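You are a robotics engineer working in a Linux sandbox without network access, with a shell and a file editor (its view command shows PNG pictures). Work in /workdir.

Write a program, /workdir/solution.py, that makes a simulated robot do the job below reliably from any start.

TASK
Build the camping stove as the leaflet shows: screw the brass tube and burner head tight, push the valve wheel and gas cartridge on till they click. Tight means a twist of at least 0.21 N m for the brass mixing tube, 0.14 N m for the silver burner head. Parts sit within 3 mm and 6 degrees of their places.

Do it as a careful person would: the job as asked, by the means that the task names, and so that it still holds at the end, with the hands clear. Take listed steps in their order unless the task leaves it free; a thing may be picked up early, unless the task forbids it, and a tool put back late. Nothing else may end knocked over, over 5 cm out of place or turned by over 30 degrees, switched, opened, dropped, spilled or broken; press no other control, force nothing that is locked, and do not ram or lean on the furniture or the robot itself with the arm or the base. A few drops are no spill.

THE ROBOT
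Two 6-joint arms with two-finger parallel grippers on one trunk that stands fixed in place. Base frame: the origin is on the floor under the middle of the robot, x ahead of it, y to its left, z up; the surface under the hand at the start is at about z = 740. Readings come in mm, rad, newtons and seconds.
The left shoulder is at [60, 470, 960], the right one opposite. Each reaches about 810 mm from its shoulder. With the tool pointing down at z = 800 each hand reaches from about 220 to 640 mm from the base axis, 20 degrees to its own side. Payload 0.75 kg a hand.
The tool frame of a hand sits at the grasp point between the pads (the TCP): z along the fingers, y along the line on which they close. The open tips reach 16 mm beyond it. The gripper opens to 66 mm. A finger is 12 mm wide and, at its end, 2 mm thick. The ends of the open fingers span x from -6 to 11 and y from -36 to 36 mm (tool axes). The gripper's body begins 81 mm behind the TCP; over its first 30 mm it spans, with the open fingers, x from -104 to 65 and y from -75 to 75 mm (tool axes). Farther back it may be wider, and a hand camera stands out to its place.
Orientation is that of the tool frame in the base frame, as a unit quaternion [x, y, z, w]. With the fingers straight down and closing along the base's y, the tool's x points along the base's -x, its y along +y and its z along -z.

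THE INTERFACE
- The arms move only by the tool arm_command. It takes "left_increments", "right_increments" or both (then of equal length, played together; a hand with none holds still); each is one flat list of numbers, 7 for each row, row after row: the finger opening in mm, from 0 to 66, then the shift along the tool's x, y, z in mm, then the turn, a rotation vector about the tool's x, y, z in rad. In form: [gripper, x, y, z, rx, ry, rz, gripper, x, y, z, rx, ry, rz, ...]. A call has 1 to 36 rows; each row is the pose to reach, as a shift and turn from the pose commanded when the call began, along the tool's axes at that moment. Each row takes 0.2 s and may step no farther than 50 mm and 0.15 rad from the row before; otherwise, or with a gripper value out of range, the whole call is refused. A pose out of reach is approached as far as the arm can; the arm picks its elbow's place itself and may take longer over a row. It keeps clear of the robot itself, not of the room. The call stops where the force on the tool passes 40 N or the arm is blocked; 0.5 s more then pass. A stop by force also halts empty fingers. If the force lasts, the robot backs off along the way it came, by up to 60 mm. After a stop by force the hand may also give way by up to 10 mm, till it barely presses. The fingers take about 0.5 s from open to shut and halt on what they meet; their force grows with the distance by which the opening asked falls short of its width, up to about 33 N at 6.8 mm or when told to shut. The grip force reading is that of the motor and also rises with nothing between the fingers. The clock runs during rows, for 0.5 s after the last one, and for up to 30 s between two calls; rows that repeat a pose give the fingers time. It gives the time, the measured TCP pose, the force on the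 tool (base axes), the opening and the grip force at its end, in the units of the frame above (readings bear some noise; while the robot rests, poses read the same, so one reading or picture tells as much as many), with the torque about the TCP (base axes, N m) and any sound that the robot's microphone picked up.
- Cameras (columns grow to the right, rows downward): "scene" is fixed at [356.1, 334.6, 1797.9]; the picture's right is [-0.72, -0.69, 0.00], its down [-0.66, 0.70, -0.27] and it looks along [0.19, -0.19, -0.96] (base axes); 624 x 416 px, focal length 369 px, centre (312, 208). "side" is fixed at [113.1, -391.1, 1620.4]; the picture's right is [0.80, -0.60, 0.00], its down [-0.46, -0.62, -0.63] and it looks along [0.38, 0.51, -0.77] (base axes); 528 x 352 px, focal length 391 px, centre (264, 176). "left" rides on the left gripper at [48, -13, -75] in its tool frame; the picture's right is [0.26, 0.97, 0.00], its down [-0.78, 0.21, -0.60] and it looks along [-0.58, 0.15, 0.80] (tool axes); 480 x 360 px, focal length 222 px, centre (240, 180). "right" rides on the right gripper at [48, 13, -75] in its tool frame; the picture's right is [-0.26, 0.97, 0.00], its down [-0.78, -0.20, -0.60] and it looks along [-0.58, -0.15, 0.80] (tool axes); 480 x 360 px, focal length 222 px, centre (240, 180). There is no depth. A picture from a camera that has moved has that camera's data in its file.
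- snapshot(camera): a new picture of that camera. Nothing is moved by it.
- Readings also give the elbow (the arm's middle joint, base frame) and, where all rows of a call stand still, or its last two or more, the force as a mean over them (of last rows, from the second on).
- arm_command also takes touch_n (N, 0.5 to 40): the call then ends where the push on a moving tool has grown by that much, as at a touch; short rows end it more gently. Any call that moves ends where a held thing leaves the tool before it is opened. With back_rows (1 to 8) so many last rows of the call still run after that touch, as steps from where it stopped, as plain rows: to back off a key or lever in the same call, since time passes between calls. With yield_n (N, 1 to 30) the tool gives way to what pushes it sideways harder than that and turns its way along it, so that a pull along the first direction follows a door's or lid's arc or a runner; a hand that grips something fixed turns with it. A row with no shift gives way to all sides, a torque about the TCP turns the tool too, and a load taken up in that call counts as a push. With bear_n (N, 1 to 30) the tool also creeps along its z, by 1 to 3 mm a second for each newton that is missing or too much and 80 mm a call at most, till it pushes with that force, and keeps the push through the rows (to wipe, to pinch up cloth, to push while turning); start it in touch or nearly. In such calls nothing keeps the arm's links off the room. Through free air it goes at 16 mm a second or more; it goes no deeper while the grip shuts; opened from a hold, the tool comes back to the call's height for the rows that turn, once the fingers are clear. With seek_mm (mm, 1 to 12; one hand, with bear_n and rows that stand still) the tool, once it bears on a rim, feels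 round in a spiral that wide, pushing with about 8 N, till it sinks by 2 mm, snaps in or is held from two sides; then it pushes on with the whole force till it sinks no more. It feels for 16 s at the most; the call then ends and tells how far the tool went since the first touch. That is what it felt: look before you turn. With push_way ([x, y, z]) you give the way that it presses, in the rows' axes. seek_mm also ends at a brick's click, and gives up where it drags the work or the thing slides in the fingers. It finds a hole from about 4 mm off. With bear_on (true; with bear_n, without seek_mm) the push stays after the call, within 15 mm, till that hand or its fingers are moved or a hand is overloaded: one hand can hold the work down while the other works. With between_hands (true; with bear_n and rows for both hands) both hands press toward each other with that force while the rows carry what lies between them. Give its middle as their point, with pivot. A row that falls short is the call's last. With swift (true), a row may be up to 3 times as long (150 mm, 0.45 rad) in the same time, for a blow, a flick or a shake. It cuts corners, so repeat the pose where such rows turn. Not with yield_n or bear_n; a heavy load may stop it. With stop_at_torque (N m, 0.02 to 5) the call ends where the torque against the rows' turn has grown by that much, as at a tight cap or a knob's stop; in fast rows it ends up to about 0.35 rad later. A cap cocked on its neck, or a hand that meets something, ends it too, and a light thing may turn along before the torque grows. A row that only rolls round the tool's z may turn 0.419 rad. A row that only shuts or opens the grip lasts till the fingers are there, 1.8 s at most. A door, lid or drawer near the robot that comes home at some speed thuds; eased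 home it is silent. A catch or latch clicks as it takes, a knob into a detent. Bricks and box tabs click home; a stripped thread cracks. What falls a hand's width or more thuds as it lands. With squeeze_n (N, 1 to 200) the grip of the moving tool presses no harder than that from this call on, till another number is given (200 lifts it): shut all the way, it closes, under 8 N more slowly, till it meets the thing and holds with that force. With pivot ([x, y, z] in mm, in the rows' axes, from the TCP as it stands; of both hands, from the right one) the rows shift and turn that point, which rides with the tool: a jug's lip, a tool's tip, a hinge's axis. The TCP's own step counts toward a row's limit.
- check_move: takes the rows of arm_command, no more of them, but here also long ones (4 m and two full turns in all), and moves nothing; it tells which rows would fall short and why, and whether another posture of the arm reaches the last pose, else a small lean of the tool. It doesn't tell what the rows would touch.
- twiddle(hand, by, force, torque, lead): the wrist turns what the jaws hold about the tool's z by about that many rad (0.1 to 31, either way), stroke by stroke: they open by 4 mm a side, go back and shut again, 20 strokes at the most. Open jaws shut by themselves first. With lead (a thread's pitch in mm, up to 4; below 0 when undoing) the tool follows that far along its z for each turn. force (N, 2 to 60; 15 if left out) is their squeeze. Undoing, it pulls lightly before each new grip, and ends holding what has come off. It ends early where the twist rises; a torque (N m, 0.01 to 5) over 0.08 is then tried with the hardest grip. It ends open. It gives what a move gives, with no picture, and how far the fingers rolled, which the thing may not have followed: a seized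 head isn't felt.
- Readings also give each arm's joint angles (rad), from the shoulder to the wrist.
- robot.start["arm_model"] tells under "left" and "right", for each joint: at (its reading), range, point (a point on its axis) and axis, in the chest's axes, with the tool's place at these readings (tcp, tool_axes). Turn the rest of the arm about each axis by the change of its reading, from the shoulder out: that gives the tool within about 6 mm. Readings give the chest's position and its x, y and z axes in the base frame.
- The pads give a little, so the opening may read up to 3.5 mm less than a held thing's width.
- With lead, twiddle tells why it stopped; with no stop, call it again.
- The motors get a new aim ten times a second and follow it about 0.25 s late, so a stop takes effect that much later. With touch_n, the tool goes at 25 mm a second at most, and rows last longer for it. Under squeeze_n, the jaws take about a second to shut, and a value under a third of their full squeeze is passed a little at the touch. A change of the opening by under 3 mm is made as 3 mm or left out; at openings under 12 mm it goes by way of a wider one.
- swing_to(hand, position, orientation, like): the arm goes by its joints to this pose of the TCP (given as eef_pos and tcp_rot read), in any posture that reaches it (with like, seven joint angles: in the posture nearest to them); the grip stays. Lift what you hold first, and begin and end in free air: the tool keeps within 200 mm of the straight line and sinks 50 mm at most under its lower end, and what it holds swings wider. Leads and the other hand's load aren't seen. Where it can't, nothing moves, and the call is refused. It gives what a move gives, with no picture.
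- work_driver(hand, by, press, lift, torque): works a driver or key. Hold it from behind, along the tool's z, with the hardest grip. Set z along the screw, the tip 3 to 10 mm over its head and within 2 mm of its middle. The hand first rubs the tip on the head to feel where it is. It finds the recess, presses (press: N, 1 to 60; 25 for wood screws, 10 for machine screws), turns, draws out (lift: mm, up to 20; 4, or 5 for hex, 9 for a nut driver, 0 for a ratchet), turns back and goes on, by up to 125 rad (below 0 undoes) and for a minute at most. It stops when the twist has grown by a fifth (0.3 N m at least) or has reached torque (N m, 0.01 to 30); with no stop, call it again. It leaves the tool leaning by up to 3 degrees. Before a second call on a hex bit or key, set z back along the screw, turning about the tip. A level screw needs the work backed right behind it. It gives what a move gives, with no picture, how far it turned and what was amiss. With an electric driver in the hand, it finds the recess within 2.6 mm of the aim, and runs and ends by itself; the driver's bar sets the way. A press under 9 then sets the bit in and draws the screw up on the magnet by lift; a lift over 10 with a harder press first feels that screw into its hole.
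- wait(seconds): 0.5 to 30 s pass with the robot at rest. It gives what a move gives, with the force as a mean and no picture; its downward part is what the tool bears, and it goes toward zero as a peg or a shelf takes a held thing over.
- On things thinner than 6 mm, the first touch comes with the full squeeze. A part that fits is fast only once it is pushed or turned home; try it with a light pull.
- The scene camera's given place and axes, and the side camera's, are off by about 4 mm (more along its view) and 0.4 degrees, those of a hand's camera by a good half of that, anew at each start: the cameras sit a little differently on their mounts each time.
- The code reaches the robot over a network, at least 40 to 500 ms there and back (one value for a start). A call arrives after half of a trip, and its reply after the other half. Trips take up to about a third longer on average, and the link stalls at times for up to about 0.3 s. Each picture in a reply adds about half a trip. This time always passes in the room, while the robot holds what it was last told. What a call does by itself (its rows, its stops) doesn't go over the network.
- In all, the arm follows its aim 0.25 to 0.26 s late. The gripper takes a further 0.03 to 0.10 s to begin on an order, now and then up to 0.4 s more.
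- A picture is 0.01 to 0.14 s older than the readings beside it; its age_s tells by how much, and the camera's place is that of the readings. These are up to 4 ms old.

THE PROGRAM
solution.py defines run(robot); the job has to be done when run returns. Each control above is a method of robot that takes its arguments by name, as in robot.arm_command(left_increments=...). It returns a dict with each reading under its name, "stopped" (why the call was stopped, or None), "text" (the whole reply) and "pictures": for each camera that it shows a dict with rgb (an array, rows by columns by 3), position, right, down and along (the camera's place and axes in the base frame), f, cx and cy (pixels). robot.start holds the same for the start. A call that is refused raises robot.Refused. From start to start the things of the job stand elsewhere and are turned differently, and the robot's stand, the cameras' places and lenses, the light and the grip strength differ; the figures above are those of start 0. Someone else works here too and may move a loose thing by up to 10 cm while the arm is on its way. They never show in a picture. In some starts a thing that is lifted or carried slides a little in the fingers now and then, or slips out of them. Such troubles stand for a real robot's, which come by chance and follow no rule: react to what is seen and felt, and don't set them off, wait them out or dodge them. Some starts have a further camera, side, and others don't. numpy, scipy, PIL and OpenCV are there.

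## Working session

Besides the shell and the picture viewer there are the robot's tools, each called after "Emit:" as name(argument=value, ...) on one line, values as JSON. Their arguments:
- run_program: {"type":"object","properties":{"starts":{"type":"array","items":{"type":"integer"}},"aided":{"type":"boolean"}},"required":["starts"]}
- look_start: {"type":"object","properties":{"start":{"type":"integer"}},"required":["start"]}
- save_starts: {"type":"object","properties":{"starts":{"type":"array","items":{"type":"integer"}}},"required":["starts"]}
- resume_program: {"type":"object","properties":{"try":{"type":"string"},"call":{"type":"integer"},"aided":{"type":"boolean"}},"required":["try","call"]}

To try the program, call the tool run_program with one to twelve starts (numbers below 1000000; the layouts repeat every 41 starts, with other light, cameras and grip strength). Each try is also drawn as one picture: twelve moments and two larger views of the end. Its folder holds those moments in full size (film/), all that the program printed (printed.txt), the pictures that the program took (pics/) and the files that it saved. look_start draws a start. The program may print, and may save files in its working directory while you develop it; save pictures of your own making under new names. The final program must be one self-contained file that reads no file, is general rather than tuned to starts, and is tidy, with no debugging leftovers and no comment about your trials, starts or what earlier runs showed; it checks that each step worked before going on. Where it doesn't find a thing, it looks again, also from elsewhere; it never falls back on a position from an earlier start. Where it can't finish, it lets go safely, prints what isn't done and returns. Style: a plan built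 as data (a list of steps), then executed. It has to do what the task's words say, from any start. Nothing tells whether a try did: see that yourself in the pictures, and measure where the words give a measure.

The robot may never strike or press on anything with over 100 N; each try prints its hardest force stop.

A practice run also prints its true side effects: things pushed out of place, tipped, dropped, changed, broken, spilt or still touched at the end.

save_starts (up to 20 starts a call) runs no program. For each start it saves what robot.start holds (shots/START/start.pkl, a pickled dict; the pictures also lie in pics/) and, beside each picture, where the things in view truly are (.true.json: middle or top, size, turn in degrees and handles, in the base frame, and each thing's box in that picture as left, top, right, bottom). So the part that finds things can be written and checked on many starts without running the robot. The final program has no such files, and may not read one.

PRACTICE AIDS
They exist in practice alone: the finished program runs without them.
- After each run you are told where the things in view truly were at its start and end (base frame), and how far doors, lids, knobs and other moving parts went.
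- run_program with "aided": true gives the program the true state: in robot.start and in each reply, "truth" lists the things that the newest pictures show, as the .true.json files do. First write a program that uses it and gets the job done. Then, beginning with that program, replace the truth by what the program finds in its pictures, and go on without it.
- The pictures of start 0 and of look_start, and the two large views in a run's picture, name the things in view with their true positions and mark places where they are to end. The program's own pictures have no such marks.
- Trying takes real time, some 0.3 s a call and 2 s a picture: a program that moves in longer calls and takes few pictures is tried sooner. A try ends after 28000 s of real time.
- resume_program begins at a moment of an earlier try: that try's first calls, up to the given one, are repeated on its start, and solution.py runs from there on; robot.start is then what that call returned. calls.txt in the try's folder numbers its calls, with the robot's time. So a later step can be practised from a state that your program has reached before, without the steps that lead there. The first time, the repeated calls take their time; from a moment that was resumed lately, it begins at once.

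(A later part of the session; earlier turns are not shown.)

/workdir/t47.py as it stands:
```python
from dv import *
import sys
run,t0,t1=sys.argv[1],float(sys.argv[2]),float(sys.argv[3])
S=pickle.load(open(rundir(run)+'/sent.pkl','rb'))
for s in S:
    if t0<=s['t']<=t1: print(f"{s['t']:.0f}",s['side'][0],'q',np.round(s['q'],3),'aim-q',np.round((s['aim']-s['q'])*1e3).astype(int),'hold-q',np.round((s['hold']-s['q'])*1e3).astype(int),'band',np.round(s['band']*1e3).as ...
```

```bash
cd /workdir; for s in 618 621 636 639 647 649 650 651 653 654 643; do d=$(ls -d runs/046*$s*); echo == $s; grep -E "pull" $d/notes.txt | cut -c1-200 | head -16; done
```

```text
== 618
[245] pull 3.0 44.44 [-0.01  0.05  0.01  0.    0.   -0.01] [ 0.44 -0.2   0.47  0.15 -0.07 -0.02] [-2.1  0.8  6.5]
[247] pull 5.12 44.48 [ 0.01  0.02  0.    0.    0.   -0.02] [ 0.28 -1.11  0.5  -1.47  0.01 -0.14] [22.2  2.3 -0.5]
[249] pull 7.0 43.53 [-1.03 -0.06  0.03  0.    0.    0.1 ] [ 0.14 -2.83  0.35 -1.33  0.07 -0.23] [16.5  1.9  0.5]
[252] pull 9.12 42.91 [-1.7  -0.    0.06  0.    0.    0.19] [ 0.01 -3.69  0.72 -1.64 -0.07 -0.37] [21.7  3.8  0.5]
[254] pull 10.93 41.71 [-2.95 -0.34  0.09  0.01  0.    0.31] [-0.47 -5.6   0.92 -1.48 -0.09 -0.54] [21.6  3.1 -1.1]
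[256] pull 12.1 39.44 [-5.34 -0.83  0.11  0.01  0.    0.59] [-1.12 -9.56  1.65 -1.16 -0.15 -0.68] [21.   6.  -0.2]
[258] pull 12.74 36.08 [-8.9  -1.31  0.12  0.01  0.01  0.97] [ -2.16 -15.17   3.05  -1.05  -0.22  -0.91] [26.3  5.8  0.9]
[260] pull 12.97 31.7 [-13.44  -2.49   0.13   0.01   0.01   1.49] [ -3.91 -22.04   4.45  -0.79  -0.23  -1.33] [25.3  6.8  0.7]
[262] pull 13.74 28.4 [-16.89  -3.28   0.14   0.01   0.01   1.87] [ -4.86 -27.36   5.17  -1.16  -0.21  -1.69] [24.8  7.2  2.3]
[265] pull 14.21 24.81 [-20.62  -4.14   0.16   0.01   0.01   2.3 ] [ -6.3  -33.56   6.02  -1.29  -0.28  -2.13] [23.3  9.   2.7]
[267] pull 14.82 21.19 [-24.36  -5.17   0.19   0.01   0.01   2.71] [ -7.66 -39.25   7.2   -1.64  -0.08  -2.49] [23.6 10.1  3.8]
[269] pull 15.58 18.13 [-27.5   -6.07   0.2    0.01   0.01   3.06] [ -9.2  -44.39   8.28  -1.83  -0.32  -2.79] [25.6 11.1  2.9]
[271] pull 16.17 14.59 [-31.07  -7.36   0.22   0.01   0.01   3.46] [-10.91 -50.07   9.3   -2.    -0.35  -3.05] [25.6 10.5  2.2]
[273] pull 16.43 10.21 [-35.51  -8.89   0.23   0.02   0.02   3.98] [-13.11 -56.69  10.83  -2.13  -0.48  -3.56] [22.2 11.2  3.6]
[275] pull 16.7 6.37 [-39.28 -10.63   0.22   0.02   0.02   4.42] [-15.33 -63.21  12.49  -2.54  -0.33  -3.9 ] [25.1 11.2  2.6]
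[278] pull 17.13 2.44 [-43.19 -12.16   0.21   0.02   0.02   4.85] [-17.23 -69.35  13.89  -2.68  -0.35  -4.38] [25.7 11.9  2.9]
== 621
[229] pull 3.0 44.49 [ 0.    0.01 -0.    0.   -0.    0.  ] [-0.29 -0.17  0.91 -0.28 -0.3  -0.05] [3.7 3.4 5.7]
[231] pull 5.14 44.48 [ 0.    0.   -0.01  0.   -0.    0.01] [-0.55 -0.91  0.56 -1.64  0.08 -0.03] [25.2  7.6  0. ]
[233] pull 7.25 43.88 [-0.63 -0.18 -0.01  0.   -0.    0.06] [-0.67 -1.89  0.57 -1.6   0.12 -0.08] [25.7  6.8  0.4]
[235] pull 9.23 42.99 [-1.58 -0.31  0.01  0.01 -0.    0.17] [-0.91 -3.22  0.92 -1.52  0.09 -0.08] [23.7  7.2  0.4]
[237] pull 10.63 41.03 [-3.64 -0.67  0.01  0.01 -0.    0.4 ] [-1.44 -6.42  1.59 -1.2   0.   -0.36] [26.8  8.2  1.6]
[239] pull 11.42 37.86 [-6.92 -1.55 -0.02  0.01 -0.    0.78] [ -2.66 -11.61   2.27  -0.98  -0.05  -0.65] [25.1  9.   3.1]
[241] pull 12.35 34.91 [-9.99 -2.29 -0.04  0.01  0.    1.12] [ -4.02 -16.28   3.    -1.12   0.07  -0.91] [17.4  5.9  3.8]
[243] pull 13.05 31.66 [-13.34  -3.18  -0.07   0.01   0.     1.51] [ -5.08 -21.72   4.08  -0.96  -0.12  -1.21] [24.6  8.8  4.5]
[245] pull 13.56 27.82 [-17.31  -4.26  -0.13   0.01   0.     1.99] [ -6.55 -27.78   5.11  -1.33  -0.22  -1.53] [23.6  8.5  4. ]
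[247] pull 14.47 25.01 [-20.19  -5.07  -0.15   0.     0.     2.3 ] [ -7.89 -32.42   6.2   -1.56  -0.05  -1.86] [27.3 10.7  5.7]
[249] pull 14.89 21.27 [-24.04  -6.21  -0.21   0.     0.01   2.77] [ -9.71 -38.7    7.01  -1.7   -0.03  -2.27] [25.  10.8  4.9]
[251] pull 15.33 17.27 [-28.13  -7.5   -0.25  -0.     0.01   3.24] [-11.33 -44.95   8.12  -2.04  -0.16  -2.6 ] [25.  10.9  6.9]
[253] pull 15.79 13.6 [-31.87  -8.65  -0.3   -0.     0.01   3.67] [-13.34 -50.95   9.44  -2.12  -0.14  -2.97] [26.4 11.8  6. ]
[255] pull 16.36 9.9 [-35.6  -10.    -0.35  -0.01   0.01   4.11] [-14.94 -56.77  10.41  -2.16  -0.25  -3.44] [26.  11.4  5.6]
[257] pull 16.77 6.26 [-39.25 -11.36  -0.4   -0.01   0.01   4.54] [-16.7  -62.98  11.87  -2.63  -0.31  -3.71] [26.2 12.3  4.8]
[259] pull 16.95 1.81 [-43.7  -13.08  -0.45  -0.01   0.02   5.08] [-19.16 -69.75  13.48  -2.71  -0.21  -4.15] [24.6 11.7  6.5]
== 636
[261] pull 3.0 44.3 [ 0.02 -0.2  -0.04 -0.    0.   -0.01] [-0.39 -0.28  0.2  -0.05  0.11 -0.11] [ 2.7  1.4 -2.7]
[264] pull 5.25 44.3 [ 0.07 -0.17 -0.08  0.    0.   -0.01] [-0.44 -0.77  0.16 -1.12 -0.07  0.03] [22.1  4.2  0.7]
[267] pull 7.6 44.28 [ 0.03 -0.19 -0.11 -0.    0.   -0.02] [-0.53 -0.91  0.15 -1.36  0.02  0.11] [27.1  5.4 -0.1]
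[270] pull 9.7 43.79 [-0.66 -0.33 -0.16 -0.    0.    0.1 ] [-0.75 -1.9   0.02 -1.39 -0.02 -0.06] [27.3  6.8  0.3]
[272] pull 11.22 42.22 [-2.36 -0.67 -0.22 -0.    0.    0.32] [-1.28 -4.71  0.5  -0.97  0.06 -0.27] [24.7  5.7  1.1]
[275] pull 12.39 39.72 [-4.98 -1.05 -0.28 -0.    0.01  0.55] [-1.92 -8.66  1.41 -0.99  0.11 -0.51] [21.2  4.8  2.6]
[278] pull 13.17 36.61 [-8.28 -1.58 -0.29 -0.01  0.01  0.92] [ -3.05 -13.87   2.36  -0.76  -0.07  -0.89] [26.8  7.4  4. ]
[281] pull 13.73 33.03 [-12.    -2.58  -0.34  -0.01   0.01   1.38] [ -4.38 -19.81   3.15  -0.77  -0.15  -1.14] [28.6  8.5  3.5]
[284] pull 14.08 29.02 [-16.16  -3.58  -0.4   -0.01   0.01   1.84] [ -5.84 -26.41   4.14  -0.88  -0.08  -1.54] [26.9  8.3  3.9]
[287] pull 14.73 25.74 [-19.55  -4.49  -0.45  -0.01   0.02   2.23] [ -7.25 -32.02   4.99  -1.46  -0.22  -1.87] [26.5 10.2  6.2]
[290] pull 15.65 22.92 [-22.46  -5.29  -0.5   -0.01   0.02   2.58] [ -8.49 -36.64   6.08  -1.47  -0.34  -2.16] [28.4 10.1  5.2]
[293] pull 16.47 19.83 [-25.62  -6.21  -0.57  -0.02   0.02   2.93] [ -9.96 -41.64   7.    -1.65  -0.34  -2.59] [27.5 10.6  5.3]
[296] pull 16.87 16.1 [-29.44  -7.38  -0.63  -0.02   0.03   3.37] [-11.59 -47.96   8.24  -1.83  -0.33  -2.81] [27.5 11.8  5. ]
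[299] pull 17.04 11.43 [-34.16  -8.98  -0.66  -0.02   0.03   3.89] [-13.81 -54.95   9.48  -1.94  -0.38  -3.35] [27.3 11.1  6.2]
[302] pull 17.56 7.74 [-37.86 -10.4   -0.73  -0.02   0.03   4.33] [-15.48 -60.79  10.98  -2.34  -0.3   -3.71] [27.2 12.3  5.1]
[305] pull 18.26 4.76 [-40.87 -11.49  -0.78  -0.03   0.04   4.69] [-17.02 -66.15  12.02  -2.59  -0.31  -3.96] [29.6 12.8  8.6]
== 639
[200] pull 3.0 44.44 [ 0.02  0.06  0.02  0.    0.   -0.02] [-0.13 -0.16  0.54  0.28  0.28  0.09] [-2.7 -0.7  3.3]
[202] pull 5.19 44.43 [ 0.03  0.06  0.02  0.    0.   -0.02] [-0.51 -0.68  0.78 -1.39  0.26 -0.09] [24.8  3.7  0. ]
[204] pull 7.17 43.72 [-0.79 -0.19  0.02  0.    0.    0.05] [-0.52 -2.06  1.1  -1.52  0.22 -0.2 ] [18.3  1.4 -0.3]
[206] pull 8.64 41.87 [-2.77 -0.31  0.03  0.    0.    0.28] [-0.82 -5.15  1.27 -1.29  0.3  -0.31] [25.8  4.8 -0.5]
[208] pull 10.03 39.77 [-4.99 -0.67  0.05  0.    0.01  0.52] [-1.55 -8.39  1.77 -1.2  -0.04 -0.48] [26.8  6.8 -0.4]
[210] pull 11.53 38.23 [-6.59 -1.09  0.07  0.    0.01  0.69] [ -2.29 -11.24   2.29  -1.24  -0.04  -0.64] [25.3  7.5  0.9]
[212] pull 12.36 34.96 [-10.03  -1.72   0.09   0.     0.01   1.07] [ -3.17 -16.3    3.32  -1.1   -0.13  -0.96] [24.   5.7  0.9]
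[214] pull 13.59 32.7 [-12.38  -2.24   0.07   0.     0.01   1.33] [ -4.   -20.02   4.15  -1.54  -0.06  -1.1 ] [27.8  8.8  1.1]
[216] pull 13.87 28.54 [-16.69  -3.36   0.06   0.     0.01   1.81] [ -5.33 -26.77   5.74  -1.19  -0.16  -1.61] [25.4  8.8  1.3]
[218] pull 13.58 23.04 [-22.41  -4.65   0.07   0.     0.01   2.44] [ -7.5  -35.29   7.52  -1.06  -0.36  -2.2 ] [24.9  7.7  1.2]
[220] pull 14.06 19.4 [-26.16  -5.67   0.1    0.     0.01   2.84] [ -9.16 -41.37   8.62  -1.74  -0.1   -2.44] [23.8 10.   0.7]
[222] pull 14.0 14.57 [-31.14  -7.19   0.12   0.     0.01   3.47] [-11.38 -49.12  10.14  -1.89  -0.01  -2.92] [23.2  9.4  3.7]
[224] pull 13.81 9.43 [-36.35  -8.9    0.11  -0.     0.02   4.03] [-13.76 -57.25  11.89  -1.93  -0.01  -3.52] [23.2  9.3  2. ]
[227] pull 13.87 5.1 [-40.67 -10.67   0.07  -0.     0.02   4.55] [-16.08 -64.49  13.5   -2.53  -0.13  -3.92] [22.2 11.5  2.8]
[229] pull 13.92 1.05 [-44.71 -12.25   0.06  -0.01   0.02   5.01] [-18.27 -70.49  14.75  -2.56  -0.06  -4.44] [23.7 11.9 -0.1]
== 647
[218] pull 3.0 44.44 [-0.01 -0.05 -0.04 -0.   -0.   -0.01] [ 0.22 -0.42  0.54  0.08 -0.04 -0.  ] [3.7 2.6 4.9]
[221] pull 5.17 44.42 [-0.02 -0.02 -0.08 -0.   -0.   -0.01] [-0.18 -0.94  0.93 -1.27  0.21 -0.04] [22.6  4.   0.4]
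[224] pull 7.26 43.87 [-0.66 -0.08 -0.12 -0.01 -0.    0.08] [-0.39 -1.96  0.82 -1.33  0.11 -0.23] [22.7  3.3  1.1]
[227] pull 9.09 42.68 [-1.9  -0.33 -0.15 -0.01 -0.    0.19] [-0.88 -3.73  1.22 -1.19  0.03 -0.25] [22.3  5.2  0.1]
[230] pull 10.12 39.99 [-4.74 -0.74 -0.16 -0.01 -0.01  0.49] [-1.77 -8.17  1.76 -0.93 -0.11 -0.53] [23.2  6.6 -0.1]
[232] pull 11.0 37.04 [-7.85 -1.33 -0.17 -0.01 -0.01  0.86] [ -2.72 -13.04   2.82  -0.91  -0.24  -0.86] [23.9  6.7  1.1]
[235] pull 11.59 33.56 [-11.47  -2.22  -0.18  -0.01  -0.01   1.28] [ -3.89 -18.87   3.9   -0.96  -0.25  -1.27] [21.5  6.4  1.9]
[238] pull 12.03 29.82 [-15.35  -3.06  -0.12  -0.02  -0.01   1.67] [ -5.7  -25.06   5.03  -0.98  -0.32  -1.6 ] [23.1  8.1  1.8]
[241] pull 12.14 25.35 [-19.93  -4.53  -0.1   -0.02  -0.01   2.2 ] [ -7.3  -32.38   6.32  -1.14  -0.2   -2.03] [22.4  8.7  2.8]
[244] pull 12.39 21.03 [-24.45  -5.53  -0.11  -0.02  -0.01   2.74] [ -9.26 -39.18   7.64  -1.45  -0.1   -2.36] [21.8  9.8  2.8]
[247] pull 12.9 17.4 [-28.11  -6.8   -0.08  -0.03  -0.01   3.12] [-10.73 -45.17   8.83  -1.73  -0.35  -2.8 ] [23.1  9.7  4.1]
[249] pull 13.21 13.34 [-32.27  -8.01  -0.08  -0.03  -0.01   3.59] [-12.37 -51.76  10.38  -2.11  -0.23  -3.21] [22.7 11.   3. ]
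[252] pull 13.76 9.9 [-35.73  -9.25  -0.07  -0.03  -0.01   3.98] [-14.46 -57.43  11.57  -2.05  -0.27  -3.6 ] [23.9 10.2  0.8]
[255] pull 13.74 4.84 [-40.74 -11.34  -0.08  -0.03  -0.01   4.55] [-16.96 -64.91  13.3   -2.36  -0.48  -4.1 ] [23.1 10.9  3.7]
[258] pull 14.58 2.48 [-43.14 -12.2   -0.1   -0.04  -0.01   4.85] [-18.37 -68.67  14.12  -2.8   -0.28  -4.29] [23.3 11.5  1.4]
[261] pull 14.08 0.29 [-45.3  -13.09  -0.09  -0.04  -0.01   5.08] [-19.37 -72.35  14.89  -2.53  -0.29  -4.56] [21.1 10.8  0.9]
== 649
== 650
== 651
[246] pull 3.0 44.39 [ 0.04 -0.1   0.02  0.    0.   -0.02] [ 0.38  0.24 -2.12 -0.07 -0.52 -0.35] [-2.2  4.2 13.1]
[248] pull 5.14 44.38 [ 0.04 -0.11  0.02  0.    0.   -0.  ] [ 0.13 -0.54 -2.4  -1.45  0.13 -0.13] [21.4  9.2  7. ]
[250] pull 7.5 44.34 [-0.04 -0.15  0.03  0.    0.   -0.02] [ 0.05 -0.65 -2.45 -1.69  0.19 -0.3 ] [13.   5.3  5.2]
[252] pull 9.84 44.36 [-0.08 -0.12  0.04  0.    0.    0.02] [-0.11 -0.75 -2.5  -1.68  0.21 -0.28] [22.8  8.9  6.7]
[254] pull 12.18 44.33 [-0.15 -0.07  0.05  0.    0.    0.01] [-0.16 -0.93 -2.56 -1.66  0.2  -0.17] [28.5  9.7  6.1]
[256] pull 14.43 44.1 [-0.4  -0.06  0.07  0.    0.    0.01] [-0.56 -1.21 -2.51 -1.69  0.08 -0.28] [30.  11.1  7.6]
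[258] pull 15.63 41.73 [-2.92 -0.29  0.09  0.    0.01  0.28] [-0.88 -5.18 -2.06 -1.21 -0.15 -0.41] [22.   9.6  9.9]
[260] pull 16.76 39.12 [-5.68 -0.43  0.12  0.    0.01  0.54] [-1.54 -9.35 -1.54 -1.13 -0.13 -0.69] [29.9 14.1 11.8]
[262] pull 18.03 36.95 [-8.1  -0.37  0.15  0.01  0.01  0.93] [ -1.97 -13.02  -0.97  -1.11  -0.2   -1.01] [32.4 14.9 12.4]
[264] pull 19.1 34.26 [-10.91  -0.83   0.17   0.01   0.01   1.19] [ -2.8  -17.33  -0.37  -1.27  -0.12  -1.36] [33.5 16.  12.4]
[283] pull 3.0 31.63 [-13.65  -1.25   0.22   0.01   0.01   1.41] [ 0.11  0.13 -1.41  0.2  -0.15  0.01] [-1.9  1.6 14.4]
[285] pull 5.12 31.67 [-13.62  -1.24   0.24   0.     0.01   1.43] [-0.61 -0.35 -1.8  -1.23  0.42 -0.11] [25.4  8.8  3.9]
[287] pull 7.45 31.58 [-13.71  -1.23   0.26   0.     0.01   1.42] [-0.65 -0.57 -1.87 -1.6   0.48 -0.09] [20.6  5.8  2.8]
[289] pull 9.76 31.43 [-13.88  -1.21   0.29   0.     0.01   1.45] [-0.81 -0.8  -1.93 -1.61  0.5  -0.1 ] [23.3  6.6  3.8]
[291] pull 10.68 28.57 [-16.97  -1.58   0.28   0.01   0.01   1.88] [-1.34 -5.68 -1.24 -0.96 -0.03 -0.46] [21.9  9.4  8.1]
[293] pull 11.79 25.85 [-19.84  -1.81   0.28   0.01   0.01   2.14] [-1.93 -9.89 -0.64 -1.04  0.01 -0.67] [27.2 10.1  9.3]
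== 653
== 654
[220] pull 3.0 44.39 [ 0.07 -0.09 -0.02 -0.   -0.   -0.01] [ 0.06 -0.64  0.58 -0.11 -0.02  0.19] [-3.9  2.9  7.9]
[222] pull 5.22 44.36 [ 0.09 -0.11 -0.04 -0.   -0.   -0.01] [-0.   -1.04  0.12 -1.3  -0.05 -0.06] [25.7 -0.5  0. ]
[224] pull 7.52 44.35 [-0.13 -0.07 -0.03 -0.   -0.    0.01] [-0.03 -1.33  0.02 -1.43 -0.06 -0.05] [24.7  1.3  0.1]
[227] pull 9.71 43.97 [-0.56 -0.06 -0.04 -0.01 -0.    0.06] [-0.11 -2.03  0.09 -1.36 -0.06 -0.08] [27.1  1.1  0.4]
[229] pull 11.36 42.54 [-2.09 -0.15 -0.05 -0.01 -0.    0.24] [-0.21 -4.53  0.22 -1.06 -0.15 -0.22] [28.   3.1  0.4]
[231] pull 12.79 40.55 [-4.22 -0.34 -0.05 -0.01 -0.    0.47] [-0.93 -7.68  0.46 -0.98 -0.27 -0.25] [26.2  4.2  1.5]
[233] pull 13.96 38.29 [-6.63 -0.64 -0.08 -0.01  0.    0.75] [ -1.54 -11.66   1.19  -0.82  -0.32  -0.54] [28.3  4.6  3.4]
[236] pull 15.24 36.14 [-8.91 -0.91 -0.09 -0.01  0.    1.  ] [ -1.8  -15.36   1.73  -0.98  -0.32  -0.81] [25.6  6.1  3.5]
[238] pull 15.96 32.68 [-12.55  -1.53  -0.11  -0.01   0.01   1.4 ] [ -3.06 -20.77   2.43  -0.96  -0.28  -1.07] [27.   7.3  4. ]
[240] pull 16.93 30.03 [-15.37  -2.    -0.16  -0.01   0.01   1.72] [ -3.9  -25.42   2.82  -1.31  -0.24  -1.34] [27.8  8.9  6.3]
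[242] pull 18.21 27.8 [-17.69  -2.54  -0.2   -0.01   0.01   1.98] [ -4.83 -28.95   3.73  -1.35  -0.24  -1.65] [23.6  7.6  4.1]
[244] pull 18.98 24.64 [-20.98  -3.34  -0.24  -0.01   0.02   2.35] [ -5.86 -34.22   4.34  -1.29  -0.33  -2.03] [28.7  9.1  4.4]
[247] pull 19.38 20.89 [-24.87  -4.44  -0.29  -0.02   0.02   2.8 ] [ -7.57 -40.52   5.74  -1.28  -0.28  -2.43] [28.2  9.8  6.3]
[249] pull 19.85 17.19 [-28.69  -5.52  -0.36  -0.02   0.03   3.23] [ -9.5  -46.57   6.77  -1.62  -0.45  -2.68] [26.6 11.   6.3]
[251] pull 20.0 12.8 [-33.17  -7.04  -0.4   -0.02   0.03   3.78] [-11.62 -53.62   8.14  -1.71  -0.17  -3.12] [26.7 11.2  6.2]
[253] pull 20.3 8.54 [-37.44  -8.69  -0.47  -0.02   0.04   4.24] [-13.51 -60.13   9.9   -2.15  -0.37  -3.62] [26.1 12.3  7.3]
== 643
```

```bash
cd /workdir; python t47.py 046_start628 245 345 | cut -c1-200; grep -n -A12 "^def pinch" src/g_grasp.py; grep -n "^PADS" src/*.py; grep -n -B1 -A14 "def finger_shape" src/d_things.py; grep -n "RACKS" src/d_things.py
```

```text
248 l q [-0.45  0.58  1.64  0.64  1.29 -2.24] aim-q [ 0 -5  0  7 -1  2] hold-q [ -2 -24   2   3  -4  -4] band [ 2 15  6  2  5  3] [3. 1. 4.] 
252 l q [-0.38  0.63  1.73  0.71  1.14 -2.29] aim-q [ 4 -4 -2  3 -1  2] hold-q [  1 -21  -2   4   0   2] band [ 2 15  6  3  4  3] [2. 0. 5.] 
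255 l q [-0.36  0.66  1.74  0.74  1.09 -2.31] aim-q [ 7 -3  2  3 -8  4] hold-q [  2 -20  -4   3   1   3] band [ 2 15  6  2  4  3] [-3.  2.  9.] 
256 l q [-0.36  0.66  1.74  0.74  1.09 -2.31] aim-q [ 10  -4   2  -8 -10  14] hold-q [  3 -19  -4   2  -1   5] band [ 2 15  6  2  4  3] [-2.  3. 11.] 
258 l q [-0.36  0.66  1.74  0.74  1.09 -2.31] aim-q [ 9 -3  2 -6 -8 10] hold-q [  6 -19  -4  -1  -2   7] band [ 3 15  6  3  4  4] [ 3.  5. 11.] 
260 l q [-0.36  0.65  1.77  0.75  1.06 -2.32] aim-q [ 12  -6  25 -13  11   5] hold-q [  6 -19  -4  -1  -2   7] band [ 3 15  6  3  4  4] [25.  8.  1.] 
263 l q [-0.36  0.65  1.77  0.75  1.06 -2.32] aim-q [ 15  -2  27 -18  20  10] hold-q [  6 -19  -4  -1  -2   7] band [ 3 15  6  3  4  4] [28.  9.  1.] 
265 l q [-0.36  0.64  1.77  0.75  1.06 -2.32] aim-q [ 19   2  31 -22  24  12] hold-q [  6 -19  -4  -1  -2   7] band [ 3 15  6  3  4  4] [24.  7.  3.] 
268 l q [-0.36  0.64  1.78  0.76  1.06 -2.32] aim-q [ 23   5  34 -29  27  13] hold-q [  6 -19  -4  -1  -2   7] band [ 3 15  6  3  4  4] [30. 10.  4.] 
270 l q [-0.36  0.64  1.78  0.75  1.06 -2.33] aim-q [ 30  10  32 -29  21  19] hold-q [  6 -19  -4  -1  -2   7] band [ 3 15  6  3  4  4] [22.  8.  7.] 
273 l q [-0.36  0.63  1.8   0.75  1.06 -2.33] aim-q [ 31   9  40 -22  19  12] hold-q [  6 -19  -4  -1  -2   7] band [ 3 15  6  3  4  4] [29. 12.  7.] 
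276 l q [-0.36  0.62  1.82  0.75  1.05 -2.33] aim-q [ 34  12  43 -21  19  10] hold-q [  6 -19  -4  -1  -2   7] band [ 3 15  6  3  4  4] [25. 11.  8.] 
278 l q [-0.36  0.61  1.84  0.76  1.04 -2.33] aim-q [ 38  14  43 -21  20  12] hold-q [  6 -18  -4  -1  -2   7] band [ 3 15  6  3  4  4] [28. 13. 10.] 
281 l q [-0.37  0.6   1.87  0.77  1.02 -2.35] aim-q [ 43  17  41 -29  27  16] hold-q [  6 -18  -4  -1  -2   7] band [ 3 15  6  3  4  4] [33. 14. 10.] 
283 l q [-0.37  0.59  1.89  0.78  1.02 -2.35] aim-q [ 47  17  46 -28  25  17] hold-q [  6 -18  -4  -1  -2   7] band [ 3 15  6  3  4  4] [32. 16. 13.] 
286 l q [-0.37  0.59  1.9   0.78  1.01 -2.35] aim-q [ 49  13  56 -24  21  12] hold-q [  6 -18  -4  -1  -2   7] band [ 3 15  6  3  4  4] [-9. -4.  0.] STOP
287 l q [-0.37  0.59  1.9   0.78  1.01 -2.35] aim-q [  5 -18  -3  -1  -3   5] hold-q [  6 -18  -4  -1  -2   7] band [ 3 15  6  3  4  4] [-9. -3.  1.] 
289 l q [-0.37  0.59  1.9   0.78  1.01 -2.36] aim-q [  6 -19  -2  -3  -4  10] hold-q [  6 -18  -4  -1  -2   7] band [ 3 15  6  3  4  4] [-3. -1.  1.] 
292 l q [-0.43  0.52  1.86  0.71  1.13 -2.31] aim-q [  5 -37  -3  -4  -3   8] hold-q [  6 -18  -4  -1  -2   7] band [ 3 15  6  3  4  4] [ 1. -1. -8.] 
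294 l q [-0.47  0.5   1.82  0.68  1.19 -2.3 ] aim-q [  3 -34  -8  -4   5   9] hold-q [  6 -18  -5  -1  -2   7] band [ 3 15  6  3  4  4] [ 0. -1. -8.] 
298 l q [-0.4   0.59  1.87  0.75  1.05 -2.35] aim-q [  8 -14  10  -2  -5   2] hold-q [  6 -19  -1  -1   0   6] band [ 3 15  6  3  5  4] [1. 1. 4.] 
300 l q [-0.4   0.6   1.88  0.78  1.03 -2.36] aim-q [ 34   6  16   2 -31  -4] hold-q [  6 -24   2  -3   0   6] band [ 2 14  6  3  5  4] [-6.  6. 26.] 
302 l q [-0.41  0.6   1.88  0.78  1.03 -2.36] aim-q [ 49  21  10  -2 -26  -7] hold-q [ 20 -17   5  -2 -10   3] band [ 4 16  7  3  5  4] [-8. 11. 34.] 
304 l q [-0.4   0.6   1.88  0.79  1.03 -2.36] aim-q [ 63  28  11 -13 -36  -5] hold-q [ 31 -10   5  -2 -13   1] band [ 4 19  7  3  6  4] [ 0. -1.  1.] STOP
305 l q [-0.41  0.6   1.88  0.79  1.03 -2.36] aim-q [ 31 -10   5  -2 -13   3] hold-q [ 31 -10   5  -2 -13   1] band [ 4 19  7  3  6  4] [ 0. -2. -1.] 
307 l q [-0.41  0.6   1.88  0.78  1.04 -2.37] aim-q [ 32 -10   5  -1 -15   5] hold-q [ 31 -10   5  -2 -13   1] band [ 4 19  7  3  6  4] [-0.  1.  1.] 
310 l q [-0.47  0.53  1.84  0.71  1.15 -2.32] aim-q [ 31 -26   0   3 -10   4] hold-q [ 31 -10   4  -2 -13   1] band [ 4 19  7  3  6  4] [ 1.  0. -8.] 
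312 l q [-0.48  0.5   1.82  0.67  1.19 -2.3 ] aim-q [ 33 -27  -2  -2  -8   5] hold-q [ 31 -10   4  -2 -13   1] band [ 4 19  7  3  6  4] [-0. -0. -7.] 
316 l q [-0.4   0.6   1.88  0.75  1.05 -2.35] aim-q [ 33  -4  13   0 -17   2] hold-q [ 37  -9   5   0 -13   1] band [ 4 18  7  3  6  4] [1. 1. 5.] 
319 l q [-0.39  0.6   1.89  0.78  1.03 -2.36] aim-q [ 53  21  15   5 -39  -8] hold-q [ 33 -15   6  -1 -12   4] band [ 4 16  7  3  6  4] [-5.  6. 26.] 
321 l q [-0.4   0.6   1.89  0.79  1.03 -2.36] aim-q [ 66  33  12  -4 -42 -10] hold-q [ 42  -7   7   0 -20   0] band [ 5 19  7  3  6  4] [-10.   6.  35.] 
323 l q [-0.4   0.6   1.89  0.79  1.03 -2.36] aim-q [ 73  42  13  -5 -48 -19] hold-q [ 51  -1   7   0 -24  -2] band [ 5 21  7  3  7  4] [-0. -1. -1.] STOP
324 l q [-0.4   0.6   1.89  0.79  1.03 -2.36] aim-q [ 50   0   7   2 -24  -2] hold-q [ 51  -1   7   0 -24  -2] band [ 5 21  7  3  7  4] [-1. -1. -0.] 
326 l q [-0.4   0.6   1.89  0.79  1.03 -2.36] aim-q [ 50   1   6   2 -23  -1] hold-q [ 51  -1   7   0 -24  -2] band [ 5 21  7  3  7  4] [3. 2. 0.] 
329 l q [-0.46  0.53  1.84  0.72  1.14 -2.31] aim-q [ 45 -24   8  -1 -21  -2] hold-q [ 51   0   6   0 -24  -2] band [ 5 21  7  3  7  4] [ 1. -1. -8.] 
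332 l q [-0.48  0.5   1.82  0.68  1.19 -2.3 ] aim-q [ 51 -19  -1  -8 -14   5] hold-q [ 51   0   6   0 -24  -2] band [ 5 21  7  3  7  4] [-1.  0. -8.] 
336 l q [-0.4   0.6   1.88  0.74  1.05 -2.35] aim-q [ 53  10  11   4 -24  -2] hold-q [ 56   2   7  -4 -22   0] band [ 5 21  7  3  7  4] [1. 2. 3.] 
339 l q [-0.4   0.6   1.89  0.78  1.03 -2.36] aim-q [ 77  36  13   6 -47  -9] hold-q [ 52  -4   5  -1 -20   1] band [ 5 19  7  3  7  4] [-2.  9. 26.] 
341 l q [-0.4   0.6   1.89  0.78  1.02 -2.36] aim-q [ 91  48  11   2 -52  -8] hold-q [ 63   5   6   1 -28  -1] band [ 6 22  7  3  7  4] [-10.   7.  37.] 
343 l q [-0.4   0.6   1.89  0.78  1.03 -2.36] aim-q [101  55  12   0 -62 -11] hold-q [ 73  11   6   1 -32  -1] band [ 6 24  7  3  8  4] [ 1. -0. -1.] STOP
344 l q [-0.4   0.6   1.89  0.78  1.03 -2.36] aim-q [ 72  12   6   1 -32  -1] hold-q [ 73  11   6   1 -32  -1] band [ 6 24  7  3  8  4] [-1. -1.  0.] 
10:def pinch(tip, tilt, heading=0.0):
11-    """The tool's pose with the middle of the finger ends at tip, leaning about its closing line."""
12-    return pose(tip) @ turn(EZ, heading) @ turn(EY, tilt) @ DOWN @ shift(-3, 0, -16)
13-
14-
15-class Sort:
16-    """A sort of part: its width in the fingers, the opening and the room (mm) to take it with, its grasps as
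17-    (tool pose in the part, cost), how many of its turns look alike, and the poses in which it may lie about.
18-    """
19-
20-    def __init__(self, width, opening, room, grasps, turns, rests=(np.eye(4),), doubt=LYING):
21-        self.width, self.opening, self.room, self.rests, self.doubt = width, opening, room, rests, doubt
22-        self.flat = width < 6
src/g_grasp.py:5:PADS = np.array([3.0, 0, 13])
103-@lru_cache(None)
104:def finger_shape(opening):
105-    """Both fingers, in the tool's frame."""
106-    shape = Shape()
107-    tip = [(x, y, 17) for x in (-2.5, 9) for y in (0, 2)]
108-    root = [(-26, 5, -48), (18, 4, -35), (-22, 25, -38), (16, 25, -36), (-26, 25, -75), (20, 25, -75), (-26, 6, -75)]
109-    knuckle = [(x, y, z) for x, z in ((16, -33), (27, -44), (27, -60), (16, -75)) for y in (4, 25)]
110-    for side in (1, -1):
111-        for corners in (tip + root, knuckle):
112-            shape.block((np.array(corners) + [0, opening / 2, 0]) * [1, side, 1])
113-    return shape
114-
115-
116-@lru_cache(None)
117-def hand_shape(opening, margin=0):
118-    """The fingers with the rail, motors and cameras behind them, the latter grown by a margin."""
36:PETAL_RACKS = [shift(50, 125 + 40 * k) for k in range(6)]
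37:ARM_RACKS = [shift(-95, 190 + 50 * k) for k in range(3)]
52:    for racks, x, y, z in ((PETAL_RACKS, 14.56, 6.44, 10.36), (ARM_RACKS, 13.66, 7.0, 11.3)):
90:RACKS, BODY, DISH, PETAL, POT_ARM = racks_shape(), body_shape(), dish_shape(), petal_shape(), pot_arm_shape()
91:BOARD = Shape(2.5).add(Shape(6).box((-165, 165), (-500, 380), (-15, 0), False)).add(RACKS)
```

```bash
cd /workdir; d=$(ls -d runs/046*628*); sed -n '18,24p;44,58p' $d/notes.txt | cut -c1-200; cat vf.py; d=$(ls -d runs/046*651*); sed -n '/pull 19.1/,/pull 5.12/p' $d/notes.txt | cut -c1-200
```

```text
  l look n1171 sup0.74 z1.3 [-0.22 -0.46 -0.32 -0.18 -0.06 -0.07] #13
  l look n1004 sup0.72 z1.6 [-0.15 -0.12 -0.71  0.04 -0.14  0.  ] #14
  l look n1009 sup0.71 z1.2 [ 0.    0.35 -0.02 -0.01  0.04 -0.11] #15
  l look n289 sup0.66 z3.2 [ 4.19  1.94 -2.29  0.21  0.03 -0.33] #16
  l look n237 sup0.74 z2.0 [-0.17  0.   -0.09  0.13 -0.06 -0.25] #17
  - board n755 sup0.66 z0.1 [-0.11  0.05  0.    0.    0.    0.03] #18
[258] pull 3.0 44.39 [-0.11  0.05  0.    0.    0.    0.03] [-0.23  0.24 -1.26 -0.13 -0.01 -0.14] [ 3.4  5.1 10.7]
[283] pull 18.87 28.58 [-16.98  -1.21   0.17   0.01   0.02   1.85] [ -4.63 -26.08   0.85  -1.51   0.4   -1.35] [32.5 15.6 13.2]
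  !! call 87 arm_command t=285.5 ['stopped in row 3 (left hand): the force on the tool passed its limit at 40 N (the readings are from after the stop); the commanded pose is now the measured one']
  - board n757 sup0.68 z0.7 [-2.42 -0.32  0.03  0.    0.    0.25] #29
[286] TROUBLE the left hand was stopped: stopped in row 3 (left hand): the force on the tool passed its limit at 40 N (the readings are from after the stop); the commanded pose is now the measured one
  l look n217 sup0.27 z4.1 [ 2.3  -3.03 -8.91  0.19  0.34 -0.08] #30
  l look n170 sup0.12 z2.9 [-2.24 -3.13 -6.8  -0.    0.29 -0.15] #31
  !! call 98 arm_command t=304.4 ['stopped in row 5 (left hand): the force on the tool passed its limit at 40 N (the readings are from after the stop); the commanded pose is now the measured one']
[304] TROUBLE the left hand was stopped: stopped in row 5 (left hand): the force on the tool passed its limit at 40 N (the readings are from after the stop); the commanded pose is now the measured one
  l look n221 sup0.31 z4.4 [ 2.67 -3.02 -8.22  0.26  0.28 -0.15] #32
  l look n207 sup0.20 z3.3 [-4.31  0.75  3.72 -0.26 -0.2   0.14] #33
  !! call 108 arm_command t=322.8 ['stopped in row 5 (left hand): the force on the tool passed its limit at 41 N (the readings are from after the stop); the commanded pose is now the measured one']
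[323] TROUBLE the left hand was stopped: stopped in row 5 (left hand): the force on the tool passed its limit at 41 N (the readings are from after the stop); the commanded pose is now the measured one
  l look n224 sup0.30 z3.9 [ 2.39 -3.08 -8.88  0.16  0.29 -0.08] #34
  l look n212 sup0.31 z3.6 [-0.49  2.45  6.23 -0.28 -0.19  0.17] #35
  !! call 118 arm_command t=342.9 ['stopped in row 4 (left hand): the force on the tool passed its limit at 40 N (the readings are from after the stop); the commanded pose is now the measured one']
"""python vf.py RUN i j k ... [crop=x0,y0,x1,y1] : overlays of logged fits"""
exec(open('dv.py').read())
a=sys.argv[2:]; o=dict(x.split('=') for x in a if '=' in x); R=recs(sys.argv[1])
ps=[R[int(i)] for i in a if '=' not in i]
showfits(ps,cols=int(o.get('cols',3)),s=int(o.get('s',400)) if 'crop' not in o else float(o.get('s',3)),crop=eval(o['crop']) if 'crop' in o else 'auto',skip=o.get('skip','look,far,body').split(','))
[264] pull 19.1 34.26 [-10.91  -0.83   0.17   0.01   0.01   1.19] [ -2.8  -17.33  -0.37  -1.27  -0.12  -1.36] [33.5 16.  12.4]
  !! call 88 arm_command t=265.5 ['stopped in row 5 (left hand): the force on the tool passed its limit at 40 N (the readings are from after the stop); the commanded pose is now the measured one']
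  - board n720 sup0.73 z0.8 [-2.73 -0.29  0.03 -0.    0.    0.2 ] #28
[266] TROUBLE the left hand was stopped: stopped in row 5 (left hand): the force on the tool passed its limit at 40 N (the readings are from after the stop); the commanded pose is now the measured one
  l look n295 sup0.81 z2.3 [ 0.42  0.48 -0.78 -0.11 -0.1   0.11] #29
  l look n228 sup0.83 z1.8 [ 0.18  0.64 -0.08  0.   -0.09 -0.01] #30
  - board n719 sup0.73 z0.1 [-0.02 -0.07  0.02 -0.    0.    0.02] #31
[283] pull 3.0 31.63 [-13.65  -1.25   0.22   0.01   0.01   1.41] [ 0.11  0.13 -1.41  0.2  -0.15  0.01] [-1.9  1.6 14.4]
  - board n719 sup0.73 z0.1 [ 0.02  0.01  0.01 -0.    0.    0.03] #32
[285] pull 5.12 31.67 [-13.62  -1.24   0.24   0.     0.01   1.43] [-0.61 -0.35 -1.8  -1.23  0.42 -0.11] [25.4  8.8  3.9]
```

```bash
cd /workdir; cat dv.py | head -50; OMP_NUM_THREADS=1 python vf.py 046_start628 16 17 30 31 skip=x cols=2 s=500; ls -t v | head -3
```

```text
"""offline helpers, second generation"""
import json, pickle, glob, sys, time
for f in sorted(glob.glob('/workdir/src/[a-k]_*.py')): exec(open(f).read())
_s=open('/workdir/dev.py').read(); exec(_s[_s.index('def loadpic'):_s.index('def fitpix')])
_s=open('/workdir/ba.py').read(); exec(_s[_s.index('MOUNT='):])
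np.set_printoptions(precision=2,suppress=True,linewidth=170)
def TRACE(*a): pass
def rundir(run): return sorted(glob.glob(f'/workdir/runs/{run}*'))[-1]
def recs(run,tags=None):
    out=[]
    for i,r in enumerate(pickle.load(open(rundir(run)+'/log.pkl','rb'))):
        if tags is None or any(r['tag'].startswith(t) for t in tags):
            h,w=r['rgb'].shape[:2]
            p=Picture(dict(rgb=r['rgb'],f=r['f'],cx=w/2,cy=h/2,right=EX,down=EY,along=EZ,position=(0,0,0))); p.__dict__.update({k:v for k,v in r.items() if k not in('rgb','f')}); p.i=i; out.append(p)
    return out
def hands(p): return [(finger_shape(round(p.gap)),inv(p.cam)@p.tool,2.5)]
def label(im,t): cv2.putText(im,t,(3,12),0,.45,(255,0,255),1); return im
def showfits(ps,cols=4,s=400,crop='auto',out='/workdir/v/a.png',skip=('look',),gamma=.7):
    ims=[]
    for p in ps:
        sets=[(f[2],COL[i%5]) for i,f in enumerate(p.fits) if f[0] not in skip and len(f[2])]
        ims.append(label(draw(p,sets,s,crop if sets else None,gamma=gamma),f'{p.i} {p.tag} '+' '.join(f'{f[3]:.2f}' for f in p.fits)))
    tile(ims,cols,out)
def load_ck(run,name):
    ids={k:v for k,v in globals().items() if isinstance(v,(Shape,type))}; ids['ROBOT']=None
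    class U(pickle.Unpickler):
        def persistent_load(s,k): return ids[k]
    return U(open(f'{rundir(run)}/ck_{name}.pkl','rb')).load()[0]
def NOTE(*a): pass
a.png
o1.txt
o2.txt
```

View /workdir/v/a.png

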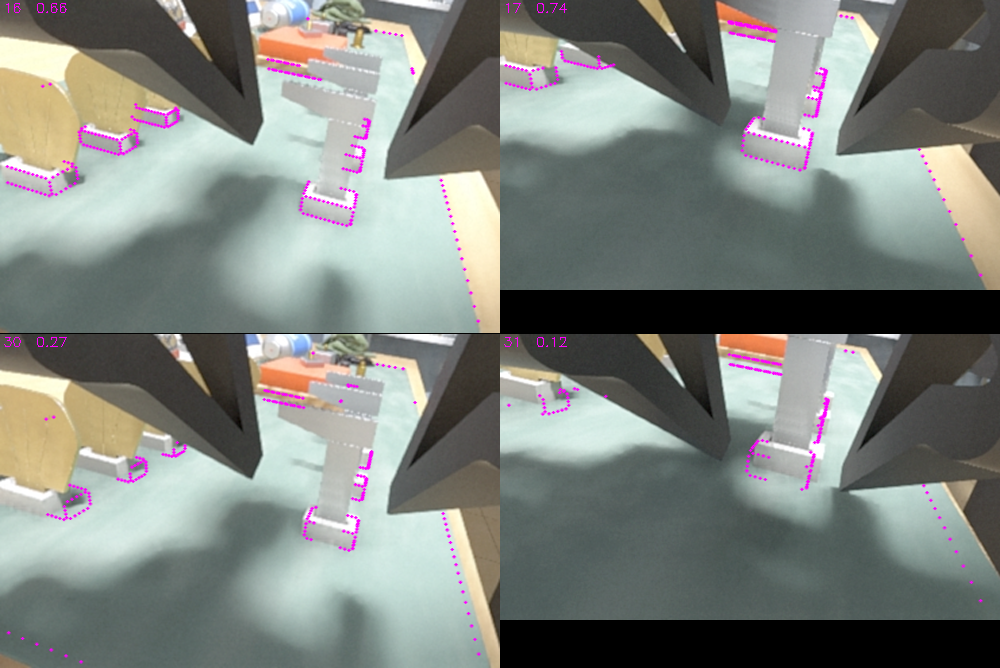

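```bash
cd /workdir; cat src/h_find.py
```

```text
# ---------------------------------------------------------------- finding things
STOVE = Shape(2.5).add(BOARD).add(BODY)
TONES = np.array([[1 / 3, 2, 0], [1 / 3, -2, -2], [1 / 3, 0, 2]], np.float32)  # brightness, redness, blueness

# How a part shows from afar: the radius of its core and of a ring of bare board round it, its
# height, and by how much the core's tones differ from the ring's, on a log scale.
LOOKS = {
    DISH: (50, 76, 8, (-1.0, 0.25, 0.24)),
    TUBE: (10, 23, 10, (-0.45, 0.6, -1.2)),
    HEAD: (15, 28, 10, (0.3, 0.23, 0.14)),
    WHEEL: (9, 20, 12, (-0.5, 0.21, 0.19)),
    CARTRIDGE: (26, 70, 50, (0.05, -0.5, 0.85)),
    PETAL: (16, 42, 2, (-0.1, 0.6, -1.0)),
    POT_ARM: (6, 24, 2, (0.3, 0.2, 0.14)),
}


def lattice(x, y, z, step):
    """Points that fill the given spans of x and y, at one height."""
    return np.mgrid[x[0]:x[1] + step / 2:step, y[0]:y[1] + step / 2:step, z:z + 1][..., 0].transpose(1, 2, 0).astype(float)


def scan(picture, camera, shape, turns, spots):
    """Tries a shape on each spot in each turn; gives the best pose of each turn, the best of all first."""
    back, spots, found = inv(camera), spots.reshape(-1, 3), []
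    for S in turns:
        fit = Fit(picture, shape, back @ pose(spots.mean(0)) @ S, np.eye(6))
        points, tangents = (values[::1 + fit.count // 400] for values in fit.visible())
        if len(points):
            pixels = picture.project(put(back, put(S, points) + spots[:, None]))
            score = picture.evidence(pixels.transpose(1, 2, 0), fit.linear(points, tangents)[1], 1.5).mean(0)
            found.append((score.max(), pose(spots[score.argmax()]) @ S))
    return [T for _, T in sorted(found, key=lambda pair: -pair[0])]


class Finder:
    """Finds the board and the loose parts: roughly with the fixed cameras, exactly with a hand's."""

    def __init__(self, bench):
        self.bench, self.robot = bench, bench.robot
        self.fixed = [name for name in ("scene", "side") if name in self.robot.start["pictures"]]
        self.cameras = {}

    def arms(self, picture):
        """The arms, roughly, in the axes of a picture's camera."""
        shape, cube = Shape(), 50 * np.array(list(itertools.product((-1, 1), repeat=3)))
        for arm in self.bench.arms:
            frames = [inv(picture.given) @ F for F in arm.chain.frames(arm.q)]
            shape.add(hand_shape(66, 10), frames[6])
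            for a, b in ((0, 2), (2, 4)):
                shape.block(frames[a][:3, 3] + cube, frames[b][:3, 3] + cube)
        return shape

    def fit_board(self, picture, T, doubt):
        """The camera's pose in the board's frame, from a guess of the board's pose in the camera; or None."""
        fit = Fit(picture, STOVE, T, doubt, [(self.arms(picture), np.eye(4), 5)]).search().refine()
        TRACE("board", None, fit)
        return inv(fit.T) if fit.support > 0.42 and fit.count > 150 else None

    def find_board(self):
        """Looks for the board with one camera after another."""
        turns = [turn(EZ, yaw * DEG) for yaw in range(-20, 21, 2)]
        for name in self.fixed * 2 + ["left", "right"]:
            picture = self.bench.picture(name) if name in self.fixed else Picture(self.robot.start["pictures"][name])
            T = scan(picture, picture.given, STOVE, turns, lattice((300, 700), (-200, 400), 755, 8))[0]
            camera = self.fit_board(picture, inv(picture.given) @ T, spread(6, 6, 6, 0.5, 0.5, 1.2))
            if camera is not None:
                return self.bench.shift_board(picture.given @ inv(camera))
        raise Trouble("the board with the stove isn't to be seen")

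    def overview(self, name, slid=3.0):
        """A fixed camera's picture and its pose in the board's frame; the board may have slid by some mm."""
        picture = self.bench.picture(name)
        if name in self.cameras:
            T, doubt = inv(self.cameras[name]), spread(slid, slid, 0.3, 0.03, 0.03, 0.15 * slid)
        else:
            T, doubt = inv(picture.given) @ self.bench.left.board, spread(9, 9, 8, 0.6, 0.6, 0.8)
        camera = self.fit_board(picture, T, doubt)
        self.cameras[name] = inv(T) if camera is None else camera
        return picture, self.cameras[name]

    def blobs(self, picture, camera, thing):
        """The spots on and round the board that look like a part, each as (score, point)."""
        core, outer, height, tones = LOOKS[thing.shape]
        grid = lattice((-260, 260), (-620, 480), height, 2)
        pixels = picture.project(put(inv(camera), grid))
        image = np.log(picture.sample(pixels) + 8) @ TONES
        disc = cv2.getStructuringElement(cv2.MORPH_ELLIPSE, (core // 2 * 2 + 1,) * 2).astype(np.float32)
        middle, soft = cv2.filter2D(image, -1, disc / disc.sum()), cv2.GaussianBlur(image, (0, 0), 1)
        slack = np.array([0.25, 0.05, 0.05]) + 0.25 * np.abs(tones)
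        score = np.mean([np.exp(-0.5 * (((middle - np.roll(soft, step, (0, 1)) - tones) / slack) ** 2).sum(2))
                         for step in np.rint(ring(outer / 2, 16)[:, :2]).astype(int)], 0)
        score = cv2.GaussianBlur(score * ((pixels > 0) & (pixels < picture.size)).all(2), (0, 0), 1 + core / 8)
        peaks = (score == cv2.dilate(score, np.ones((15, 15), np.uint8))) & (score > 0.12)
        points = grid[peaks]
        hidden = self.arms(picture).hides(np.zeros(3), put(inv(camera), points), 5)
        for other in self.bench.things.values():
            if other is not thing and not other.lost and other.shape is not TABLE and other.bearer is None:
                back = inv(other.T)
                shape = RACKS if other.shape is BOARD else other.shape
                hidden |= shape.hides(put(back, camera[:3, 3]), put(back, points), 3)
        return list(zip(score[peaks][~hidden], points[~hidden] * [1, 1, 0]))

    def spots(self, thing, views):
        """Where a part seems to lie by some pictures, the likeliest spot first."""
        blobs, spots = [blob for view in views for blob in self.blobs(*view, thing)], []
        votes = [(sum(score for score, other in blobs if np.linalg.norm(other - point) < 15) + own, point)
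                 for own, point in blobs]
        for _, point in sorted(votes, key=lambda vote: -vote[0]):
            if all(np.linalg.norm(point - other) > 20 for other in spots):
                spots.append(point)
        NOTE("spots", thing.name, *[np.r_[p[:2], v] for v, p in sorted(votes, key=lambda vote: -vote[0])[:4]])
        return spots

    def survey(self):
        """Sees with the fixed cameras where the loose round parts lie; gives the views."""
        for arm in self.bench.arms:
            self.bench.park(arm)
        views, dish = [self.overview(name) for name in self.fixed], self.bench.things["dish"]
        for thing in self.bench.things.values():
            if thing.shape in (DISH, TUBE, HEAD, WHEEL) and thing.bearer is None:
                spots = self.spots(thing, views)
                covered = thing is not dish and np.linalg.norm(thing.spot - dish.spot) < 60
                if spots and (thing.lost or not covered and all(np.linalg.norm(spot - thing.spot) > 25 for spot in spots)):
                    thing.lay(None, spread(4, 4, 0.3, 0.2, 0.2, 1), pose(spots[0]))
        return views

    def close_look(self, point, distance):
        """Looks down at a point, in plain sight, with a free hand's camera; gives the arm and the picture."""
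        bench = self.bench
        arms = sorted((arm for arm in bench.arms if not arm.held), key=lambda arm: arm.distance(point))
        others = [(thing.shape, inv(thing.T)) for thing in bench.things.values()
                  if thing.shape not in (TABLE, BOARD) and np.linalg.norm(thing.spot - point) > 20]
        for farther, arm, tilt, heading in itertools.product(
                (0, 40, 80, 130), arms, (-0.4, -0.2, 0, 0.2, 0.4, 0.7), (0, 0.5, -0.5, 1, -1)):
            q = bench.viewpoint(arm, point, arm.bearing(point) + heading, tilt, distance + farther, row=120)
            if q is None or not arm.chain.easy(q):
                continue
            eye = (arm.tool(q) @ arm.seat())[:3, 3]
            if not any(shape.hides(put(back, eye), put(back, [point + 8 * EZ]))[0] for shape, back in others):
                bench.park(bench.other(arm))
                arm.opening = 66.0
                bench.travel(arm, q)
                return arm, bench.look(arm)
        return None, None

    def inspect(self, thing, spot, again=True):
        """Looks from close by whether a part lies about at a spot, and notes its pose if it does."""
        bench, sort, size = self.bench, SORTS[thing.shape], thing.shape.ball[1]
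        before = [] if thing.lost else [thing.T]
        thing.lay(None, thing.cov, pose(spot) @ sort.rests[0])
        arm, picture = self.close_look(spot, 150 + 1.2 * size)
        if arm is None:
            return False
        reach = 14 + 0.55 * size
        fit, edge = None, max(abs(spot[0]) - 165, abs(spot[1] + 60) - 440) > -35
        # At the board's edge, a part may hang over it, or lie on the table; the dish may lie propped up.
        for height, tilt in [(0, 0)] + [(0, 8), (-15, 0)] * int(edge) + [(10, 12)] * (thing.shape is DISH):
            spots = spot + lattice((-reach, reach), (-reach, reach), height, 2 + size // 40)
            doubt = spread(1 + tilt / 4, 1 + tilt / 4, 0.2 + 0.05 * tilt ** 2, tilt, tilt, 3)
            best = max((bench.fit(arm, picture, thing, T, sort.doubt + carried(doubt, pose(R=T[:3, :3])))
                        for T in scan(picture, arm.camera(), thing.shape, sort.rests, spots)[:4] + before),
                       key=lambda fit: fit.merit, default=None)
            TRACE(thing.name, arm, best) if best else None
            if best and best.count > 30 and best.support > (fit.support + 0.07 if fit else 0.42):
                fit = best
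        if fit is None:
            return False
        thing.lay(None, fit.cov, arm.camera() @ fit.T)
        # What was off the middle of the view is looked at once more.
        return not again or np.linalg.norm(thing.spot - spot) < 25 or self.inspect(thing, thing.spot, False)

    def guesses(self, thing):
        """Spots at which to look for a part: by the fixed cameras, then by the hands' cameras."""
        last = [thing.spot] if thing.T[2, 3] > -100 else []
        self.survey()
        yield from [thing.spot] * int(thing.T[2, 3] > -100)
        yield from self.spots(thing, self.survey())[:2] + last
        for y in (-150, -400, 100, 300):
            arm, picture = self.close_look(np.array([0.0, y, 0]), 330)
            if arm:
                yield from self.spots(thing, [(picture, arm.camera())])[:2]

    def locate(self, thing):
        """Finds a loose part."""
        for spot in self.guesses(thing):
            if self.inspect(thing, spot):
                return
        thing.lay(None, FIRM, shift(z=-500))
        thing.lost = True
        raise Trouble(f"the {thing.name} isn't to be found")
```

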